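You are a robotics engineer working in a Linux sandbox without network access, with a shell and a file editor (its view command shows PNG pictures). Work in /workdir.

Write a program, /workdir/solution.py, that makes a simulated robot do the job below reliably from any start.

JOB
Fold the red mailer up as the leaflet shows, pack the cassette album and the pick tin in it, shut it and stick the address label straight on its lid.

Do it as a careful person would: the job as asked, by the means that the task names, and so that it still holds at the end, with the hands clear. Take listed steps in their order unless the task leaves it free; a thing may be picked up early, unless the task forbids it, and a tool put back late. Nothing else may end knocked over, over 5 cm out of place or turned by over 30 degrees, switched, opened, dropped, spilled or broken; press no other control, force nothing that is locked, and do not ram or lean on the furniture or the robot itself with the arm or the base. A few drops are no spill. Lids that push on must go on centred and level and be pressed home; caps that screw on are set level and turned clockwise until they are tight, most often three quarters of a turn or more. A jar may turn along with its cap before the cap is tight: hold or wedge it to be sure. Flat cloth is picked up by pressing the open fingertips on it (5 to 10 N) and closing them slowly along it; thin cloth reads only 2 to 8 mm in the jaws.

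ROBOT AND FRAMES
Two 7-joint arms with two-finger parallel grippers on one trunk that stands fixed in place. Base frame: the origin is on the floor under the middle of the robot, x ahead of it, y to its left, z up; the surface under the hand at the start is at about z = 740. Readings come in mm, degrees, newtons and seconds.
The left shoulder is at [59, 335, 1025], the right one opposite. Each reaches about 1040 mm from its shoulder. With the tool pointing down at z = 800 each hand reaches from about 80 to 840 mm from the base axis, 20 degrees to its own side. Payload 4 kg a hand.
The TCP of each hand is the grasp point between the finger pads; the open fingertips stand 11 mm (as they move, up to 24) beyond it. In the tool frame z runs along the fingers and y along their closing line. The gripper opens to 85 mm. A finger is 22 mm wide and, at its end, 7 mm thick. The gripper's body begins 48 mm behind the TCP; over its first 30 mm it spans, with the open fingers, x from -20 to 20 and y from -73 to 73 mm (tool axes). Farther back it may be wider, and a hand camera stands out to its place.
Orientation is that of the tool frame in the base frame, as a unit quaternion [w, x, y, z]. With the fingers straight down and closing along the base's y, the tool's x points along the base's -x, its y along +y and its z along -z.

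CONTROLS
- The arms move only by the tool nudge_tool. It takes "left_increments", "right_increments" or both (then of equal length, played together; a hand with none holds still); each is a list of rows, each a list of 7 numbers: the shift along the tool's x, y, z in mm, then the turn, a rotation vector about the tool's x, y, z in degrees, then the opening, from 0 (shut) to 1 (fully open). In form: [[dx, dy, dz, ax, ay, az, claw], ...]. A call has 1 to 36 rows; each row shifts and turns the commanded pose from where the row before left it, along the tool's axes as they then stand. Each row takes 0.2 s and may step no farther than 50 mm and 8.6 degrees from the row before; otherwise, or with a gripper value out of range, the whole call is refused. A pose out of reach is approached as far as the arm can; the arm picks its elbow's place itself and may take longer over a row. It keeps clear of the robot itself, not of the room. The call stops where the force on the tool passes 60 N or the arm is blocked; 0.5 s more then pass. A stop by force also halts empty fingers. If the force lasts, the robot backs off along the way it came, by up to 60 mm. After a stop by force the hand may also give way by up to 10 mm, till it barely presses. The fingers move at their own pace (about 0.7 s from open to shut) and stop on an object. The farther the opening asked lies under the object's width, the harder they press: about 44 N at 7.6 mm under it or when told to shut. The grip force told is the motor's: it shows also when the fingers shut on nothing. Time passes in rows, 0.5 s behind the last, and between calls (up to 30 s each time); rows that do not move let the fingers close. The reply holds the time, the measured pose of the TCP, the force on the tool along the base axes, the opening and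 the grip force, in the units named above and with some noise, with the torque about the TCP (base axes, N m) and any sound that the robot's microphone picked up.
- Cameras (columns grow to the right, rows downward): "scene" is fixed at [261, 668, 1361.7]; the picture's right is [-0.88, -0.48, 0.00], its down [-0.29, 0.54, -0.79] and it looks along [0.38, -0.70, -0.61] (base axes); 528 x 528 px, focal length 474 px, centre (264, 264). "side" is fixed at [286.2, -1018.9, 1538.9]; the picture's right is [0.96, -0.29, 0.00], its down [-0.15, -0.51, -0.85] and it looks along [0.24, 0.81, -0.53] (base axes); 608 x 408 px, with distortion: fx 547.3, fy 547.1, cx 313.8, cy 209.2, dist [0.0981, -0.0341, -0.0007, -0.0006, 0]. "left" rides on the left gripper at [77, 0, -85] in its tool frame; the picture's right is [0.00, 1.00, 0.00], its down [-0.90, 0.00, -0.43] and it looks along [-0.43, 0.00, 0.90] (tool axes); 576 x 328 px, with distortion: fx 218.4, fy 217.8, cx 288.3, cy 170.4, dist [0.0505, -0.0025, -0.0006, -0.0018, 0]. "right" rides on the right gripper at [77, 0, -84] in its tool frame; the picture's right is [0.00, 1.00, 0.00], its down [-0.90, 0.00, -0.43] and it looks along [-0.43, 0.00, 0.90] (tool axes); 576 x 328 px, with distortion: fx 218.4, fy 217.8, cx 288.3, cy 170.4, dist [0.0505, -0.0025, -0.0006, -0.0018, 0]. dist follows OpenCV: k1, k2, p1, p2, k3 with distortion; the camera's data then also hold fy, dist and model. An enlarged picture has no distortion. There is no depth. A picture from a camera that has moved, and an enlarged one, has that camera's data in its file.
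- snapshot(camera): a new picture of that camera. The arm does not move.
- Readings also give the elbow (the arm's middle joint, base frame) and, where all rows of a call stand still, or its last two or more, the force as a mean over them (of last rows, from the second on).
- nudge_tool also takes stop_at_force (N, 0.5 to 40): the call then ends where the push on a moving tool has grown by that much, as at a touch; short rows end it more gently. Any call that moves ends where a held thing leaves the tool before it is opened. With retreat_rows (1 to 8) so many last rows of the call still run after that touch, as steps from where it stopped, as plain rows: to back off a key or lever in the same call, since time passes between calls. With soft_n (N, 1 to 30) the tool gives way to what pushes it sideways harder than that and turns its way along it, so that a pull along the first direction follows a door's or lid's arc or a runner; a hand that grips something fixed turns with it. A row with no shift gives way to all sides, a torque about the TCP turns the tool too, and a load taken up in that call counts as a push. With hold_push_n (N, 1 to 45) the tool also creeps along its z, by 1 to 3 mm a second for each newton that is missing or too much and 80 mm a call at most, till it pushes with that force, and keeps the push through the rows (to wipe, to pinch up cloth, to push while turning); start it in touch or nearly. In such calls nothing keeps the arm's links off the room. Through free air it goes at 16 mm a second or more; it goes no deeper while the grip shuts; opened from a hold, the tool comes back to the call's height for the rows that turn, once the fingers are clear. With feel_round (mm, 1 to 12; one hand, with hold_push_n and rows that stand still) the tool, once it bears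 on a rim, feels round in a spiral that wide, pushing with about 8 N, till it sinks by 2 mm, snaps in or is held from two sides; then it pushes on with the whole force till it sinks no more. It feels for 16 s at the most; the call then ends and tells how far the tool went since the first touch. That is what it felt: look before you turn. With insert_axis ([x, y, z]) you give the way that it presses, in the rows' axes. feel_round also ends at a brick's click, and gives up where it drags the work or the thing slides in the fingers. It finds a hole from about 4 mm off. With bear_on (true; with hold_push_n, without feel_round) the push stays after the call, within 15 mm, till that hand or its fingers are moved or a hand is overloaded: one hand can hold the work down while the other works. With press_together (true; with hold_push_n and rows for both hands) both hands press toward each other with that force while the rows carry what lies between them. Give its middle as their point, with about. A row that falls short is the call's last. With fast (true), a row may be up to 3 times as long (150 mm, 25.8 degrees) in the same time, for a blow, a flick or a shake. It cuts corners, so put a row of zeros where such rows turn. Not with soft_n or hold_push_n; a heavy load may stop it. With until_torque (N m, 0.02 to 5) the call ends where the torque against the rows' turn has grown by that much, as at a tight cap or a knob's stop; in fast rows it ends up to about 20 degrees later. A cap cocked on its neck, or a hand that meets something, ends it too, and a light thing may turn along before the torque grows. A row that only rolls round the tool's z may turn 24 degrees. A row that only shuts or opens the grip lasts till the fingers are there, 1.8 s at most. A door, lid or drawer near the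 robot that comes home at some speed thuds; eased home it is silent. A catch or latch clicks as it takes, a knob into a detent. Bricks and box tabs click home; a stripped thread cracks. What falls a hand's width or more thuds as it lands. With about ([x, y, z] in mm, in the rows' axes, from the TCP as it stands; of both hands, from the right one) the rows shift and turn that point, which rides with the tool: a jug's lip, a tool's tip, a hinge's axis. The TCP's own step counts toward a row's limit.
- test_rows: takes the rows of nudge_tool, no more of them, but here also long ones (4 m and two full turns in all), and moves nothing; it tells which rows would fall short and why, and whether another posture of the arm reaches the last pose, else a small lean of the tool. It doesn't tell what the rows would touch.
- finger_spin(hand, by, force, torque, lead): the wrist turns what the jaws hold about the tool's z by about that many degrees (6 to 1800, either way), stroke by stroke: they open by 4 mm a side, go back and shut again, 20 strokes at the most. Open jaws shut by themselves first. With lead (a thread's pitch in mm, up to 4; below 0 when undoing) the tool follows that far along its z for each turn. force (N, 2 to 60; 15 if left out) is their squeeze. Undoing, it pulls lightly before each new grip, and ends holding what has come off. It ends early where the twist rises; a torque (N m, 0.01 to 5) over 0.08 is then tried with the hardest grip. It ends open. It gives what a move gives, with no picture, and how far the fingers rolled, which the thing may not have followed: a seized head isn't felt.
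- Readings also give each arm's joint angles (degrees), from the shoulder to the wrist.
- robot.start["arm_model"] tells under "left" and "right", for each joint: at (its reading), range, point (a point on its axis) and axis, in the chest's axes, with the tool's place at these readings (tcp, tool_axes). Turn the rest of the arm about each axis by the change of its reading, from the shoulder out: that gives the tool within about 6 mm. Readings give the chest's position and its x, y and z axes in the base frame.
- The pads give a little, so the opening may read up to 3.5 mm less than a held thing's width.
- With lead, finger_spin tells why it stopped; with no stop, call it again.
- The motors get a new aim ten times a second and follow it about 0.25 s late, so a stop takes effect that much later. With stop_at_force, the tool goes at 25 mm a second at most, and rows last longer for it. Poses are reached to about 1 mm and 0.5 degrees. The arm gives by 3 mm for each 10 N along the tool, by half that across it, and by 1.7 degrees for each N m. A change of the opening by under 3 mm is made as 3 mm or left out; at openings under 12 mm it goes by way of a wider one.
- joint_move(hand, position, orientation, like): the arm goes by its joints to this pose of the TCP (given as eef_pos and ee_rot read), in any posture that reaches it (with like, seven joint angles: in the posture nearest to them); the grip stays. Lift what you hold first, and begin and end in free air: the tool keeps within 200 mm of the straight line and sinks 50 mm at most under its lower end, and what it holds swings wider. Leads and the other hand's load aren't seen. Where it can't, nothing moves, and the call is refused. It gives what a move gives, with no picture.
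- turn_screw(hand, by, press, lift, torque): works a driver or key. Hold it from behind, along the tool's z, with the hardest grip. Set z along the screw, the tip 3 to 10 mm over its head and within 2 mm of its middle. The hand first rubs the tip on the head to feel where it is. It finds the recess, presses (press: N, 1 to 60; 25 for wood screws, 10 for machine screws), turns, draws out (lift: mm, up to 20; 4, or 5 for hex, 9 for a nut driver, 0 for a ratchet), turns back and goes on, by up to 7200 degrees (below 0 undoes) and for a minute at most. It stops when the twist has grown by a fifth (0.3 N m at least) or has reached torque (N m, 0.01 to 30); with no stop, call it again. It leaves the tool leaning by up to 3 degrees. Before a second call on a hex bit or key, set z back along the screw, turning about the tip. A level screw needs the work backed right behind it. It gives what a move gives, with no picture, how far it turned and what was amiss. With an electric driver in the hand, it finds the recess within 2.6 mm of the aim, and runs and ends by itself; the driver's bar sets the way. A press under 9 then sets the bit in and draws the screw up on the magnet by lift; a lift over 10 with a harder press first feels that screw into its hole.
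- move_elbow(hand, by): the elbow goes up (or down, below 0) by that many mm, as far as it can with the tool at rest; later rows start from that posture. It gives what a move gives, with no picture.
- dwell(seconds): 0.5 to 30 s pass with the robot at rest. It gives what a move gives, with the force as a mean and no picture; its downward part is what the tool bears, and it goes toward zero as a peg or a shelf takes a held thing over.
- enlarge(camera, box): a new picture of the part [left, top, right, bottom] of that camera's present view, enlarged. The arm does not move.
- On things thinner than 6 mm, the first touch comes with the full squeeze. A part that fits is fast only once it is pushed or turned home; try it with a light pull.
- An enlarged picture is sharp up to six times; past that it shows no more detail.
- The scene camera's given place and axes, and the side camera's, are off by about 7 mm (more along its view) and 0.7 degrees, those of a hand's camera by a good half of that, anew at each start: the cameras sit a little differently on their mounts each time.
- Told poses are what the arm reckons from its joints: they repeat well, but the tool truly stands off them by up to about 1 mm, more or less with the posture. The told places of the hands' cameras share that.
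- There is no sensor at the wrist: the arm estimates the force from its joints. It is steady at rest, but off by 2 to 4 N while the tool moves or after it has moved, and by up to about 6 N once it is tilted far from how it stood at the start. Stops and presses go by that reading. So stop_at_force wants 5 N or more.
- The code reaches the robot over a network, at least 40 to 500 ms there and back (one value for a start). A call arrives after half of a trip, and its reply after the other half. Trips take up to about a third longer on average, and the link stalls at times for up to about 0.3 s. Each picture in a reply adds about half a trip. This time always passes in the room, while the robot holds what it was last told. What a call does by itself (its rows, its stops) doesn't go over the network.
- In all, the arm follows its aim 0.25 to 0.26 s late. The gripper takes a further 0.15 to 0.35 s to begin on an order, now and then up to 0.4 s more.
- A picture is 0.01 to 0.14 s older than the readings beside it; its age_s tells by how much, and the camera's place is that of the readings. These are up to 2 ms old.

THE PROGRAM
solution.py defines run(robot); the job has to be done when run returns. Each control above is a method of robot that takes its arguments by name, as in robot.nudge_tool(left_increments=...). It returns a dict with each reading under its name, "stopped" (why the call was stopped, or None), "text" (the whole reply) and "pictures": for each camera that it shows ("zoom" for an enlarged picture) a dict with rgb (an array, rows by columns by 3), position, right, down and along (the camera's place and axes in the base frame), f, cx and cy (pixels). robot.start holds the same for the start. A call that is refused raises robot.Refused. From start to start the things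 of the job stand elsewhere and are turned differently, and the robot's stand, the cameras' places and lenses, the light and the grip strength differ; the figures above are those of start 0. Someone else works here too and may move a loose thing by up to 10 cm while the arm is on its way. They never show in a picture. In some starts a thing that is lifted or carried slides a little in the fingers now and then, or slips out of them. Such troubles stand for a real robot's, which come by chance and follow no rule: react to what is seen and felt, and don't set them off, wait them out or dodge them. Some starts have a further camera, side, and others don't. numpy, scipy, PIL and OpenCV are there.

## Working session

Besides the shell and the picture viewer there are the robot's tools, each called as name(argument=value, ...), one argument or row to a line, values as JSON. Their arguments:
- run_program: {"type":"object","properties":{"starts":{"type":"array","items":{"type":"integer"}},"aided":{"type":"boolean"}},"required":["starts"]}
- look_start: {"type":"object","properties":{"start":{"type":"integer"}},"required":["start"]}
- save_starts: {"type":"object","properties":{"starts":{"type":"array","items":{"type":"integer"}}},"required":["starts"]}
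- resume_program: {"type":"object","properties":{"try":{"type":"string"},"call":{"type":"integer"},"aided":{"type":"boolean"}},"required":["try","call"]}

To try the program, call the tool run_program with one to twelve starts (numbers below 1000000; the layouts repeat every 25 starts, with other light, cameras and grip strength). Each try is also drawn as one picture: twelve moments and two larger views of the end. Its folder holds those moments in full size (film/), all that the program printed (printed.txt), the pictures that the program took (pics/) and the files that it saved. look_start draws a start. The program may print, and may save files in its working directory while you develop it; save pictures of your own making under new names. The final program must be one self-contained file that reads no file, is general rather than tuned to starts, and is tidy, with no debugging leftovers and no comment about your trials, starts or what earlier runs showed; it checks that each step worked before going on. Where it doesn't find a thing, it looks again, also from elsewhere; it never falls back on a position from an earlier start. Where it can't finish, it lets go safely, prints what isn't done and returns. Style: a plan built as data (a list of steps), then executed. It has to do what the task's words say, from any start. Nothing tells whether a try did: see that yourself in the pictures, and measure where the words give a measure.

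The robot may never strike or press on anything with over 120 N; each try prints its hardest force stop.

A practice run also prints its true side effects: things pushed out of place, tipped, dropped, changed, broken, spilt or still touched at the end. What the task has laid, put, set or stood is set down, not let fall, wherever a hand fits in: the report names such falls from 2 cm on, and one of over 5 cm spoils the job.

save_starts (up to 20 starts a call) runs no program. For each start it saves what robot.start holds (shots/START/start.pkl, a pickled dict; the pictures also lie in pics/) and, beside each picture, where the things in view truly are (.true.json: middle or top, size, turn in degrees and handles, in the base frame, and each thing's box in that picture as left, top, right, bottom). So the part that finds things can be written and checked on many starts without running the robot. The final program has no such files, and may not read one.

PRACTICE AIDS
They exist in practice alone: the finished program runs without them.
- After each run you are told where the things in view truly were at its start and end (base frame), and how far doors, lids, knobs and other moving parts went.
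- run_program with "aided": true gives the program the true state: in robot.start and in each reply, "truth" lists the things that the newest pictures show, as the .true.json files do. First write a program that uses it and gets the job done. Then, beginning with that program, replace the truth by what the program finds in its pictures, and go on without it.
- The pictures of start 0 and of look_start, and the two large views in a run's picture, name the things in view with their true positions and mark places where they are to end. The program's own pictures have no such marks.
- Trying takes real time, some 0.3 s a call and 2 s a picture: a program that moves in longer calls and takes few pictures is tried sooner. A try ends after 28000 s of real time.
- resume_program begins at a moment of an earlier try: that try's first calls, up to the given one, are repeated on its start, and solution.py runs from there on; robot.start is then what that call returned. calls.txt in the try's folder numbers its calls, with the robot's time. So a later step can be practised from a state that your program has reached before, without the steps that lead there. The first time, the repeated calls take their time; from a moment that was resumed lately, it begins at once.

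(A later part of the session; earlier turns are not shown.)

```bash
cd /workdir; sed -n 250,460p ex.py; cat tools/vt.py; cat solution.py
```

```text
def wingflat(g,h):
    s=SIDE[h];R=hand(h,68,0,90)
    P=lambda sv,gap:([LU+5-gap/2,s*sv,100+(sv-48)*.2],R,gap)
    g.go(h,[P(110,34)]*3+[P(80,34),P(52,34)],mm=8);g.st('in',h)
    g.go(h,[P(48,a) for a in(28,22,16,8)]+[([LU-1.5,s*48,100],R,0)]*3,mm=5);g.st('flat',h);txt(g,h)
def shut(g,h):
    s=SIDE[h];R=hand(h,20,0);RG=hand(h,20,28)
    def lid(a,r=75):
        Q,t=geo.frames({'BW':91,'L':a})['L'];return (touch(R,Q@[105+r,s*15,0]+t,Q[:,2]),R,0)
    def guide(a,th,r):
        Q,t=geo.frames({'BW':86,'L':a,'TF':th})['TF'];return (touch(RG,Q@[209+r,s*25,0]+t,Q[:,2]),RG,0)
    def S(t): g.note(g.robot.snapshot(camera=h));g.st(t,h)
    g.go(h,[([110,s*140,190],R,0),([110,s*15,170],R),lid(-30)])
    g.go(h,[lid(a) for a in range(-15,61,5)],mm=10);S('60')
    g.go(h,[lid(40),lid(25),([0,s*20,175],R,0),([-50,s*25,165],RG,0)],mm=15);S('up')
    g.go(h,[guide(40,45,30),guide(42,75,30)],mm=6);S('touch')
    g.go(h,[guide(46,90,28),guide(52,102,26),guide(60,106,24)],mm=3);S('60')
    g.go(h,[guide(68,106,20),guide(76,103,17)],mm=3);S('76')
    g.go(h,[(guide(76,103,17)[0]+[-12,0,0],RG),([-75,s*25,110],RG)],mm=4);S('free')
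    g.go(h,[([-30,s*15,110],R),lid(65,85)]);g.go(h,[lid(a,85) for a in(75,85,92,95)],mm=3);S('home')
    g.note(g.robot.dwell(seconds=10))
    g.go(h,[lid(70,85),([0,s*100,150],R,0)],mm=6);S('off')
def astride(h,phi,th,r=26,gap=None,v=10,side=15):
    s=SIDE[h];ln=max(0,45-phi) if phi>15 else 30
    H=np.array([np.interp(phi,[70,95],[53,57]),52.5])
    d=lambda a:np.array([-np.cos(np.radians(a)),np.sin(np.radians(a))])
    C=H+104*d(phi);c=np.array(cs(ln));n=d(phi+90)
    P1=C+r*d(phi-th)+1.5*d(phi-th+90)
    g0=max((1.5+(C-P1)@n)/(c@n),(C-P1)@c+2)
    P2=P1+g0*c;gap=gap or g0
    R=rot(Y,-ln)@hand(h,side,0,90);m=P2-c*gap/2
    return (np.array([m[0],-s*v,m[1]])-rot(Y,-ln)@(-Z)*11*np.sin(np.radians(side)),R,gap)
def shut2(g,h):
    s=SIDE[h]
    def S(t): g.note(g.robot.snapshot(camera=h));g.st(t,h);txt(g,h)
    A=lambda *a,**k:astride(h,*a,**k)
    p,R,_=A(95,90,30)
    pre=[(p+[4,s*120,70],R,40),(p+[4,0,45],R,40),(p+[4,0,0],R,40)]
    begin(g,h,pre+[A(45,106),A(17,104)])
    g.go(h,pre[:1]*2+pre[1:2]);g.go(h,pre[2:]+[A(93,102,29)],mm=6);S('fold')
    g.go(h,[A(a,106) for a in range(85,44,-5)],mm=5);S('45')
    g.go(h,[A(a,107) for a in range(40,24,-5)],mm=4);S('25')
    g.go(h,[A(21,107),A(17,104)],mm=3);S('17')
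    g.go(h,[A(17,104,gap=a) for a in(42,50,58,64)]);S('open')
    g.go(h,[A(a,104,gap=64) for a in(10,4,0,-4)],mm=3);S('home')
    g.note(g.robot.dwell(seconds=10))
    p,R,_=A(17,104,gap=64)
    g.go(h,[A(17,104,gap=64),(p+[0,s*50,80],R,64)],mm=6);S('off')
def ang(g,n): return g.T['red mailer '+n]['now']
def shut3(g,h,v=10,r=25):
    s=SIDE[h];R=hand(h,20,0);RG=hand(h,20,28)
    def lid(a,r=75):
        Q,t=geo.frames({'BW':91,'L':a})['L'];return (touch(R,Q@[105+r,v,0]+t,Q[:,2]),R,0)
    def guide(a,th,r=r):
        Q,t=geo.frames({'BW':87,'L':a,'TF':th})['TF'];return (touch(RG,Q@[209+r,v,0]+t,Q[:,2]),RG,0)
    def S(t): g.note(g.robot.snapshot(camera=h));g.st(t,h)
    g.go(h,[([110,s*140,190],R,0),([110,v,170],R),lid(-30)])
    g.go(h,[lid(a) for a in range(-15,71,5)],mm=10);S('70')
    g.go(h,[lid(50),lid(30),([0,v,175],R,0),([-60,v,165],RG,0)],mm=15);S('up')
    a0=ang(g,'lid')
    g.go(h,[guide(a0,45),guide(a0,65)],mm=6);S('touch')
    g.go(h,[guide(a0+3,85),guide(a0+8,100),guide(55,108),guide(62,110)],mm=3);S('62')
    g.go(h,[guide(70,110),guide(78,106)],mm=3);S('78')
    g.go(h,[(guide(78,106)[0]+[-12,0,2],RG),([-75,v,110],RG)],mm=4);S('free')
    g.go(h,[([-30,v,110],R),lid(65,85)]);g.go(h,[lid(a,85) for a in(75,85,92,95)],mm=3);S('home')
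    g.note(g.robot.dwell(seconds=25))
    g.go(h,[lid(70,85),([0,s*100,150],R,0)],mm=6);S('off')
def guide(h,a,th,r,v=0,bw=87):
    RG=hand(h,20,np.interp(a,[10,70],[0,28]))
    Q,t=geo.frames({'BW':bw,'L':a,'TF':th})['TF'];return (touch(RG,Q@[209+r,v,0]+t,Q[:,2]),RG,0)
def flap4(g,h,top=112,r=25):
    s=SIDE[h]
    path=[([20,s*170,190],hand(h,20),0),([110,s*120,220],hand(h,20),0)]+[guide(h,4,a,np.interp(a,[0,80,90],[36,36,r]),bw=85) for a in np.linspace(-30,top,16)]
    begin(g,h,path+[guide(h,78,108,25)])
    g.go(h,path[:3]);g.go(h,path[3:],mm=8);g.note(g.robot.snapshot(camera=h));g.st('flap',h)
def shut4(g,h,top=112,r=25):
    s=SIDE[h];R=hand(h,20,0)
    def S(t): g.note(g.robot.snapshot(camera=h));g.st(t,h)
    def lid(a,r=75):
        Q,t=geo.frames({'BW':88,'L':a})['L'];return (touch(R,Q@[105+r,0,0]+t,Q[:,2]),R,0)
    g.go(h,[guide(h,a,top,r) for a in range(8,41,4)],mm=8);S('40')
    g.go(h,[guide(h,a,top,r) for a in range(44,65,4)],mm=8);S('64')
    g.go(h,[guide(h,70,top,r),guide(h,76,top-2,r),guide(h,80,top-8,r)],mm=3);S('80')
    p,RG,_=guide(h,80,top-8,r)
    g.go(h,[(p+[-8,0,0],RG),(p+[-16,0,2],RG),([-80,0,110],RG)],mm=4);S('free')
    g.go(h,[([-30,0,110],R),lid(65,85)]);g.go(h,[lid(a,85) for a in(75,85,92,96)],mm=3);S('home')
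    g.note(g.robot.dwell(seconds=25))
    g.go(h,[lid(70,85),([0,s*100,150],R,0)],mm=6);S('off')
def guide(h,a,th,r,v=0,bw=87):
    RG=hand(h,20,np.interp(a,[10,70],[0,28]))
    Q,t=geo.frames({'BW':bw,'L':a,'TF':th})['TF'];n=Q[:,2]
    e=np.interp(bw+a+th,[150,190],[-1,1])*11*-RG[:,0]
    return (touch(RG,Q@[209+r,v,0]+t-(e-n*(e@n)),n),RG,0)
def flap4(g,h,top=118,r=32):
    s=SIDE[h]
    path=[([20,s*170,190],hand(h,20),0),([110,s*120,220],hand(h,20),0)]+[guide(h,4,a,r,bw=85) for a in np.linspace(-30,top,16)]
    begin(g,h,path+[guide(h,78,108,25)])
    g.go(h,path[:3]);g.go(h,path[3:],mm=8);g.note(g.robot.snapshot(camera=h));g.st('flap',h)
def shut4(g,h,top=118,r=32):
    s=SIDE[h];R=hand(h,20,0)
    def S(t): g.note(g.robot.snapshot(camera=h));g.st(t,h)
    def lid(a,r=75):
        Q,t=geo.frames({'BW':88,'L':a})['L'];return (touch(R,Q@[105+r,0,0]+t,Q[:,2]),R,0)
    g.go(h,[guide(h,a,top,r) for a in range(8,41,4)],mm=8);S('40')
    g.go(h,[guide(h,a,top,r) for a in range(44,65,4)],mm=8);S('64')
    g.go(h,[guide(h,70,top,r),guide(h,75,top-2,r)],mm=3);S('75')
    p,RG,_=guide(h,75,top-2,r)
    g.go(h,[(p+[-8,0,-1],RG),(p+[-18,0,2],RG),([-80,0,110],RG)],mm=4);S('free')
    g.go(h,[([-30,0,110],R),lid(65,85)]);g.go(h,[lid(a,85) for a in(75,85,92,96)],mm=3);S('home')
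    g.note(g.robot.dwell(seconds=25))
    g.go(h,[lid(70,85),([0,s*100,150],R,0)],mm=6);S('off')
HINGE=np.array([LU,0,52.5])
def onlid(a,p,R):
    Q=rot(Y,-a);return HINGE+Q@np.asarray(p,float),Q@R
def pinch(h,a,sv,gap,du=-1.5,r=66):
    s=SIDE[h];return (*onlid(a,[du,s*sv,r+(sv-52)*.27],hand(h,75,0,90)),gap)
def wingflat(g,h):
    P=lambda sv,gap:pinch(h,0,sv,gap,5-gap/2)
    g.go(h,[P(110,34)]*3+[P(80,34),P(54,34)],mm=8);g.st('in',h)
    g.go(h,[P(52,a) for a in(28,22,16,8)]+[pinch(h,0,52,0)]*3,mm=5);g.st('flat',h);txt(g,h)
def guide(h,a,th,r,v=0):
    RG=hand(h,20,np.interp(a,[0,65],[0,28]))
    Q=rot(Y,-a-th);n=Q@-X;p=onlid(a,[0,v,104],np.eye(3))[0]+Q@[1.5,0,r]
    e=np.interp(90+a+th,[150,190],[-1,1])*11*-RG[:,0]
    return (touch(RG,p-(e-n*(e@n)),n),RG,0)
def flap5(g,h,top=118,r=28):
    s=SIDE[h]
    path=[([20,s*170,190],hand(h,20),0),([110,s*120,220],hand(h,20),0)]+[guide(h,0,a,r) for a in np.linspace(-30,top,16)]
    begin(g,h,path+[guide(h,72,top,r)])
    g.go(h,path[:3]);g.go(h,path[3:],mm=8);g.note(g.robot.snapshot(camera=h));g.st('flap',h)
def shut5(g,top=118,r=28):
    H=['left','right']
    def S(t): g.note(g.robot.snapshot(camera='right'));g.st(t,H)
    def both(A,**k): g.move(left=[g.P(*pinch('left',a,52,0)) for a in A],right=[g.P(*guide('right',a,top,r)) for a in A],**k)
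    both(range(4,41,4),mm=8);S('40')
    both(range(44,61,4),mm=8);S('60');g.q('left')
    both((64,68,72),mm=4);S('72');g.zoom('side',g.c+[0,0,50],110)
    p,RG,_=guide('right',72,top,r)
    g.go('right',[(p+[-10,0,4],RG),(p+[-22,0,10],RG),([-80,-30,110],RG)],mm=4);S('free')
    R=hand('right',15,0,90);p=np.array([-15,-92,52.5])
    g.go('right',[(p+[-20,-30,70],R,0),(p+[0,0,15],R,0)]);g.go('right',[(p-[0,0,10],R,0)],mm=4);S('pin')
    g.go('left',[pinch('left',72,52,12,-3)]*3);S('loose')
    g.go('left',[pinch('left',72,a,12,-3) for a in(66,80,100)],mm=5);S('out')
    R=hand('left',20)
    def lid(a,r=85): return (touch(R,onlid(a,[1.5,10,r],R)[0],rot(Y,-a)@-X),R,0)
    g.go('left',[pinch('left',72,130,0),([-25,120,150],R,0),([-25,10,140],R,0),lid(60)]);g.go('left',[lid(a) for a in(70,80,88,92)],mm=3);S('home')
    g.note(g.robot.dwell(seconds=25))
    g.go('left',[lid(70),([0,100,150],R,0)],mm=6);S('off')
    p,Rl=g.pose('right');g.move(right=[(p+[0,0,12],Rl),(p+[0,-50,100],Rl)],mm=8);g.note(g.robot.dwell(seconds=20));S('end')
def shut6(g):
    H=['left','right']
    def S(t,c='right'): g.note(g.robot.snapshot(camera=c));g.st(t,H)
    R=hand('right',20)
    def lid(a,r=85): return (touch(R,onlid(a,[1.5,-10,r],R)[0],rot(Y,-a)@-X),R,0)
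    g.go('right',[([-40,-10,125],R,0),lid(60)]);g.go('right',[lid(73)],mm=4);S('on')
    g.go('left',[pinch('left',72,52,12,-3)]*3);S('loose')
    g.go('left',[pinch('left',72,a,12,-3) for a in(66,80,100)],mm=5);S('out')
    g.go('right',[lid(a) for a in(80,88,91)],mm=3);S('home')
    g.go('left',[pinch('left',60,200,0)]);S('away','left')
    g.note(g.robot.dwell(seconds=25))
    g.go('right',[lid(80)],mm=2);S('80','left')
    g.go('right',[lid(60),([0,-100,150],R,0)],mm=6);S('off','left')
    g.note(g.robot.dwell(seconds=30));S('end','left')
def lab(g):
    t=g.T['address label'];print('    label',{k:v for k,v in t.items() if k not in('name','box')},'gap',g.r['right_finger_gap'])
def flat(az,tilt):
    """pointing toward az, tilt below level, jaws closing up/down, camera to the right"""
    R=aim(X,-Y);return rot(Z,az)@rot(Y,tilt)@R
def lab(g,tag=''):
    t=g.T['address label'];f=g.T.get('label feeder',{});print(tag,'label',t['centre'],t['yaw'],t['tilt'],t['foot_top_z'],'feeder',f.get('centre'),'gap',g.r['right_finger_gap'],'F',g.r['right_ft_force'],'T',g.r['right_wrist_torque'],g.r['stopped'])
def peel(g,c,az,A=75,tip=(-21,-32,-1)):
    h='right';M=rot(Z,az);tip=np.array(tip,float)
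    P=lambda p,gap,t=8:at(c+M@p,flat(az+A,t),gap)
    d=rot(Z,A)@X
    path=[P(tip-d*50+[0,0,150],30),P(tip-d*50+[0,0,8],30),P(tip,30)]
    up=[P(tip+[0,y,z],0,t) for y,z,t in((0,4,18),(2,10,28),(6,20,35),(13,35,35),(22,52,35),(33,70,35),(45,95,35),(45,115,30))]
    beginw(g,h,path+up)
    g.move(right=path[:1]*3+path[1:2],mm=20);g.move(right=path[2:3],mm=8);lab(g,'open')
    g.move(right=[P(tip,a) for a in(20,12,6,0,0,0)]);g.note(g.robot.snapshot(camera='left'));lab(g,'grip')
    for p in up:
        g.move(right=[p],mm=4,deg=4);g.note(g.robot.snapshot(camera='left'));lab(g,'')
def labelpose(t,dz=0,gap=0,A=75,tip=(-21,-32,0),tt=None,back=0):
    Q=rot(X,-t);e=np.array([0,45,0.]);p=e+Q@(np.array(tip,float)-e)
    R=rot(X,-(t if tt is None else tt))@flat(A,0)
    return (p+[3,0,52+dz]-rot(Z,A)@X*back,R,gap)
def stick(g):
    H=['left','right'];RL=hand('left',12,0,0)
    def S(t): g.note(g.robot.snapshot(camera='left'));lab(g,t);g.st('',H)
    g.go('right',[labelpose(15,70)],mm=20);g.go('right',[labelpose(15,25)],mm=8);S('over')
    g.go('right',[labelpose(15,8)],mm=3);S('8')
    g.go('right',[labelpose(12,1,tt=20)],mm=3);S('1')
    g.go('left',[([3,60,130],RL,0)]*2+[([3,36,65],RL,0)]);g.go('left',[([3,36,48],RL,0)],mm=3);S('dab')
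    g.go('right',[labelpose(8.5,1,tt=24)],mm=3);S('low')
    g.go('left',[([3,10,48],RL,0)],mm=3);S('wipe')
    g.go('right',[labelpose(9.5,1,12,tt=24)]*4);S('open')
    g.go('right',[labelpose(9.5,1,12,tt=24,back=b) for b in(8,16,30)],mm=3);S('back')
    g.go('right',[labelpose(9.5,40,12,tt=24,back=100)]);S('away')
    g.go('left',[([3,-40,48],RL,0)],mm=3);S('wipe')
    g.go('left',[([3,-40,70],RL,0),([0,0,170],hand('left',0),85)]);S('end')
import sys,time,pickle;sys.path[:0]=['/workdir/src']
from b_see import *
from PIL import Image
np.set_printoptions(precision=2,suppress=True,linewidth=150)
def overlay(shape,state,v,base=None):
    im=np.clip(v.rgb*v.camera.table,0,255).astype(np.uint8).copy() if base is None else base
    if base is None: im[~v.trusted]=im[~v.trusted]//2+np.array([0,0,70],np.uint8)
    f=shape.faces(state);px=shape.pixels(f,v);idx,n,miss=border(shape,f,v,4)
    for lp in np.split(px,shape.starts[1:-1]):
        lp=lp[np.isfinite(lp[:,0])]
        if len(lp)>2: cv2.polylines(im,[np.round(lp*8).astype(np.int32)],True,(255,255,255),1,cv2.LINE_AA,3)
    for i,m in zip(idx,miss):
        cv2.circle(im,tuple(np.round((px[i]+px[shape.next[i]])/2).astype(int)),1,(0,255,0) if abs(m)<2 else (255,0,255),-1)
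    return im
def sheet(ims,cols=3,w=576,h=328,name='sheet'):
    W=Image.new('RGB',(cols*w,-(-len(ims)//cols)*h))
    for j,i in enumerate(ims):
        i=Image.fromarray(i);i.thumbnail((w,h));W.paste(i,(j%cols*w,j//cols*h))
    W.save(f'/workdir/view/{name}.png')
def show(f): return ' '.join(f'{k}={v:.1f}' for k,v in f.state.items() if k in f.spread)+f' m={f.match:.2f} n={f.count}'
if __name__=='__main__':
  for s in map(int,sys.argv[1:]):
    S,T=pickle.load(open(f'/workdir/runs/068_start{s}/shots.pkl','rb'))
    C={k:Camera(k in SIDE) for k in('left','right','scene','side')}
    t=time.time()
    for d in S: d['v']=View(C[d['cam']],d['pic'],d['balls'])
    V=lambda *tags:[d['v'] for d in S if d['tag'] in tags]
    tr=lambda n:(T[n]['centre'],T[n]['yaw']+90)
    print(s,'views',round(time.time()-t,1),[c.table.round().tolist() for c in C.values()]);t=time.time()
    f=search(MAILER,{},V('home','fixed'),range(-60,61,15),{});print('  rough',show(f),tr('red mailer'),round(time.time()-t,1));t=time.time()
    P=dict(x=20,y=20,yaw=5)
    f=refine(MAILER,f.state,V('blank','fixed','home'),P,calibrate=True,reaches=(12,8,6,4,3,3,2,2));print('  cal',show(f),round(time.time()-t,1),*[c.fix for c in C.values()],sep=' ')
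    #print('  single',[ [round(refine(MAILER,f.state,[v],P).state[k]-f.state[k],1) for k in('x','y','yaw')] for v in V('blank','fixed','zoom')])
    print('  edge',table_edge(V('home')),table_edge(V('blank')))
    ims=[overlay(MAILER,f.state,v) for v in V('home','fixed','blank')]
    for n,sh,kn,ex in(('cassette album',CASSETTE_STANDING,{},{}),('pick tin',TIN,{},{}),('address label',LABEL,dict(z=0),dict(z=3))):
        t=time.time();g=search(sh,kn,V('home','fixed','blank'),range(-75,90,30),ex);h=track(sh,g.state,V(n),dict(x=10,y=10,yaw=8,**ex))
        print('  ',n,show(g),'|',show(h),tr(n),round(time.time()-t,1))
        ims+=[overlay(sh,h.state,V(n)[0])]
    ims+=[overlay(MAILER,f.state,v) for v in V('zoom')[:0]]
  sheet(ims,4,480,274)
import sys,time,pickle
sys.path[:0]=['/workdir/src']
from a_base import *
def run(robot):
    t0=time.time();g=Rig(robot);shots=[];T={t['name']:t for t in robot.start['truth']}
    def shot(cam,tag,box=None):
        r=robot.snapshot(camera=cam) if box is None else robot.enlarge(camera=cam,box=box)
        T.update({t['name']:t for t in r.get('truth',[])})
        shots.append(dict(cam=cam,tag=tag,pic=r['pictures'][cam if box is None else 'zoom'],balls=np.vstack([g.balls(h) for h in SIDE])))
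    g.move({h:[g.home(h,gap=85)] for h in SIDE})
    for h in SIDE: shot(h,'home')
    for cam in ('scene','side'):
        if cam in robot.start['pictures']: shot(cam,'fixed')
    m=T['red mailer'];C=on_table(*m['centre'][:2],m['yaw']+90)([60,0,0])
    for h in SIDE:
        ps=[watching(C,lean(h,15,5,0),420),watching(C,lean(h,35,10,90),400),watching(C,lean(h,10,20,-45),400)]
        for i,p in enumerate(ps):
            g.prepare(h,[p]);shot(h,'blank')
            if i==0 and h=='left': shot(h,'zoom',[130,10,290,130]);shot(h,'zoom',[280,10,440,130]);shot(h,'zoom',[190,100,390,220])
        for n in (['cassette album','pick tin'] if h=='left' else ['address label']):
            for R in (lean(h,0,20,0),lean(h,25,15,-30) if h=='left' else lean(h,25,10,60)):
                g.prepare(h,[watching(vec(*T[n]['centre']),R,260)]);shot(h,n)
        g.prepare(h,[g.home(h)])
    pickle.dump((shots,T),open('shots.pkl','wb'))
```

```bash
cd /workdir; for r in 038 047 056 057 064 065; do echo "== $r"; cat runs/${r}_start22/solution.py; done; ls runs | tr '\n' ' '; ls runs/038_start22; cat tools/geo.py | head -60
```

```text
== 038
import sys;sys.path[:0]=['/workdir','/workdir/tools']
from ex import *
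def run(robot):
    g=Job(robot);cams(22);g.note(robot.snapshot(camera='scene'));g.look()
    h='right';R=hand(h)
    g.go('left',[([-10,150,160],hand('left',20),0)])
    g.go(h,[([-9,-85.2,28],R,0)],mm=3)
    g.c=np.array([565.,0,740]);g.M=np.eye(3)
    g.go(h,[([-9,-85.2,28],R,0),([-9,-85.2,22],R,0)],mm=8);g.st('moved',h);g.look()
    RL=hand('left',25,25)
    def lid(a):
        R_,t=geo.frames(dict(BW=86,L=a))['L'];return (touch(RL,R_@[105+70,35,3]+t,-R_[:,2]),RL,0)
    g.go('left',[([0,100,150],RL,0)]+[lid(a) for a in range(20,-61,-10)],mm=10);g.st('lid','left')
    g.note(robot.dwell(seconds=4));g.note(robot.snapshot(camera='left'));g.st('lid')
    g.go('left',[lid(-40),lid(-20),lid(0),([0,100,230],RL,40)]);g.note(robot.snapshot(camera='left'));g.st('lid')
    g.go(h,[([-9,-85.2,24],R,a) for a in(10,20,30,30)]+[([-9,-85.2,100],R,30),([-40,-250,200],R,30)])
    g.note(robot.snapshot(camera='scene'));g.st('free');g.look()
    c,yaw=thing(g,'cassette album')
    h='left'
    R0=rot(Z,yaw+180)@DOWN
    spot=np.array([740.,170,740]);az=-10
    M=rot(Z,az)
    def lay(a,dz=0,gap=0,out=0):
        Q=M@rot(Y,-a);R=Q@rot(Z,90)@DOWN
        return W(spot+Q@[8.5,0,47+out]+[0,0,dz],R,17)[:2]+(gap,)
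    pick=[W([*c[:2],860],R0,50),W([*c[:2],787],R0,50)]
    beginw(g,h,pick+[lay(0,20),lay(62)])
    g.move(left=pick[:1]*2+pick[1:],mm=15)
    p=W([*c[:2],787],R0,17)[0]
    g.move(left=[(p,R0,a) for a in(35,25,15,8,8,8)]);txt(g,h)
    g.move(left=[(p+[0,0,15],R0,8),lay(0,15,8),lay(62,12,8)],mm=15,deg=5);thing(g,'cassette album')
    g.move(left=[lay(62,0,8)],mm=3);thing(g,'cassette album');g.st('down',h)
    g.move(left=[lay(62,0,a) for a in(16,22,22)]);thing(g,'cassette album')
    Q=M@rot(Y,-62);R=Q@rot(Z,90)@DOWN
    R2=M@rot(Y,-45)@rot(Z,90)@DOWN
    def low(tip,R): return (spot+M@np.array(tip)-R[:,2]*tiplen(22)+(R[:,1]*np.sign(R[2,1]))*11,R,22)
    g.move(left=[low([-55,0,24],R)],mm=4);thing(g,'cassette album')
    g.move(left=[low([-62,0,10],R2)],mm=3,deg=3);thing(g,'cassette album')
    g.move(left=[low([-80,0,10],R2)],mm=3);thing(g,'cassette album');g.st('laid',h)
    g.move(left=[low([-100,0,120],R2)]);g.note(robot.snapshot(camera='scene'));thing(g,'cassette album')
== 047
import sys;sys.path[:0]=['/workdir','/workdir/tools']
from ex import *
def run(robot):
    g=Job(robot);cams(22);g.note(robot.snapshot(camera='scene'));g.look()
    pack(g,'cassette album',69,3)
    g.note(robot.snapshot(camera='scene'))
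    pack(g,'pick tin',53,20)
    g.go('left',[([-20,250,200],hand('left',0,0,90),40)]);g.note(robot.snapshot(camera='scene'));g.look()
    lidhold(g,'right');wing3(g,'left',130,.5);wingflat(g,'left')
    g.go('right',[lidgrip('right',0,a) for a in(10,20,30)]+[lidgrip('right',0,30,120)],mm=15)
    wing3(g,'right',start=False)
    flap(g,'right',190,15)
    lidoff(g,'left');g.go('left',[([0,200,200],hand('left',50,0,90))]);g.note(robot.snapshot(camera='left'));g.look();g.st('x')
== 056
import sys;sys.path[:0]=['/workdir','/workdir/tools']
from ex import *
def run(robot):
    g=Job(robot);cams(22);g.note(robot.snapshot(camera='left'));g.c=np.array([568,0,740.]);g.M=np.eye(3);g.st('start',['left','right'])
    g.g['right']=0;g.g['left']=0
    wingflat(g,'left')
    g.go('right',[lidgrip('right',0,a) for a in(10,20,30)]+[lidgrip('right',0,30,120)],mm=15)
    wing3(g,'right',start=False)
    g.c[1]=g.T['red mailer']['centre'][1]
    flap5(g,'right')
    shut5(g)
== 057
import sys;sys.path[:0]=['/workdir','/workdir/tools']
from ex import *
def run(robot):
    g=Job(robot);cams(22);g.note(robot.snapshot(camera='left'));g.c=np.array([568,-7,740.]);g.M=np.eye(3);g.st('start',['left','right'])
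    g.g['right']=0;g.g['left']=0
    shut6(g)
== 064
import sys;sys.path[:0]=['/workdir','/workdir/tools']
from ex import *
def run(robot):
    g=Job(robot);cams(22);g.note(robot.snapshot(camera='scene'));g.g['right']=0
    g.move(left=[([480,200,950],hand('left',20),85)])
    beginw(g,'left',[([560,-60,900],lean(-40,65),85)])
    peel(g,np.array([728,-198,815.5]),-16)
    g.note(robot.snapshot(camera='right'))
== 065
import sys;sys.path[:0]=['/workdir','/workdir/tools']
from ex import *
def run(robot):
    g=Job(robot);cams(22);g.note(robot.snapshot(camera='left'));g.g['right']=0
    g.c=np.array([569,2,740.]);g.M=rot(Z,4);g.T.setdefault('red mailer',dict(centre=[569,2,741],yaw=-86,tilt=0))
    g.move(left=[([520,150,950],lean(-40,45),85)])
    beginw(g,'left',[g.P([-10,90,190],hand('left',25),85),g.P([3,36,48],hand('left',12),0)])
    stick(g)
003_start4 004_start4 005_start4 006_start22 007_start9 008_start22 009_start22 010_start22 011_start22 012_start22 013_start9 014_start9 015_start9 016_start22 017_start22 018_start22 019_start22 020_start22 021_start22 022_start22 023_start22 024_start22 025_start22 026_start22 027_start22 028_start22 029_start22 030_start22 031_start22 032_start22 033_start22 034_start22 035_start22 036_start22 037_start22 038_start22 039_start22 040_start22 041_start22 042_start22 043_start22 044_start22 045_start22 046_start22 047_start22 048_start22 049_start22 050_start22 051_start22 052_start22 053_start22 054_start22 055_start22 056_start22 057_start22 058_start22 059_start22 060_start22 061_start22 062_start22 063_start22 064_start22 065_start22 066_start14 066_start18 066_start5 066_start6 067_start5 068_start14 068_start18 068_start5 068_start6 calls.txt
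film
film.png
pics
printed.txt
solution.py
import numpy as np, json, glob, pickle
from scipy.spatial.transform import Rotation as Rot
def R(ax,deg): return Rot.from_rotvec(np.array(ax,float)*np.radians(deg)).as_matrix()
def mir(p): return [(u,-v) for u,v in p]
EARF=[(-56,85),(-56,129.5),(-60.5,133.5),(-86,133.5),(-100,109),(-102,85)]
EARB=[(57,85),(57,129.5),(61.5,133.5),(87.5,133.5),(101.5,109),(103,85)]
WING=[(106,77),(112,93),(128,109),(151,117),(188,117),(201,77)]
OUT=[(-55.5,88.5),(-55.5,139.5),(55.5,139.5),(55.5,88.5)]
TOP=[(-51.5,139.5),(-51.5,146),(51.5,146),(51.5,139.5)]
INN=[(-51.5,146),(-47.5,193),(-38,193),(-37,196),(-19,196),(-18,193),(18,193),(19,196),(37,196),(38,193),(47.5,193),(51.5,146)]
# name: parent, pivot(u,v), axis, polygon
PAN={'B':(None,None,None,[(-54,-88),(54,-88),(54,88),(-54,88)]),
'FW':('B',(-54,0),(0,1,0),[(-54,-85),(-104,-85),(-104,85),(-54,85)]),
'BW':('B',(54,0),(0,-1,0),[(54,-85),(105,-85),(105,85),(54,85)]),
'L':('BW',(105,0),(0,-1,0),[(105,-76),(209,-76),(209,76),(105,76)]),
'TF':('L',(209,0),(0,-1,0),[(209,-70.5),(235,-70.5),(247,-65),(253,-52),(253,52),(247,65),(235,70.5),(209,70.5)])}
for s,n,f in((1,'L',lambda p:p),(-1,'R',mir)):
    ax=(s,0,0)
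    PAN[n+'FE']=('FW',(0,s*85),ax,f(EARF));PAN[n+'BE']=('BW',(0,s*85),ax,f(EARB));PAN[n+'LW']=('L',(0,s*77),ax,f(WING))
    PAN[n+'OW']=('B',(0,s*88.5),ax,f(OUT));PAN[n+'WT']=(n+'OW',(0,s*139.5),ax,f(TOP));PAN[n+'IW']=(n+'WT',(0,s*146),ax,f(INN))
def frames(ang):
    F={'B':(np.eye(3),np.zeros(3))}
    for n,(p,pv,ax,_) in PAN.items():
        if p is None: continue
        Rp,tp=F[p];Ri=R(ax,ang.get(n,0));c=np.array([*pv,1.5])
        F[n]=(Rp@Ri,Rp@(c-Ri@c)+tp)
    return F
def polys(ang):
    F=frames(ang)
    return {n:np.array([[u,v,1.5] for u,v in PAN[n][3]])@F[n][0].T+F[n][1] for n in PAN}
def truth(s):
    T={}
    for f in glob.glob(f'/workdir/shots/{s}/pics/*.true.json'):
        for t in json.load(open(f))['things']: T[t['name']]=t
    return T
def start(s): return pickle.load(open(f'/workdir/shots/{s}/start.pkl','rb'))
```

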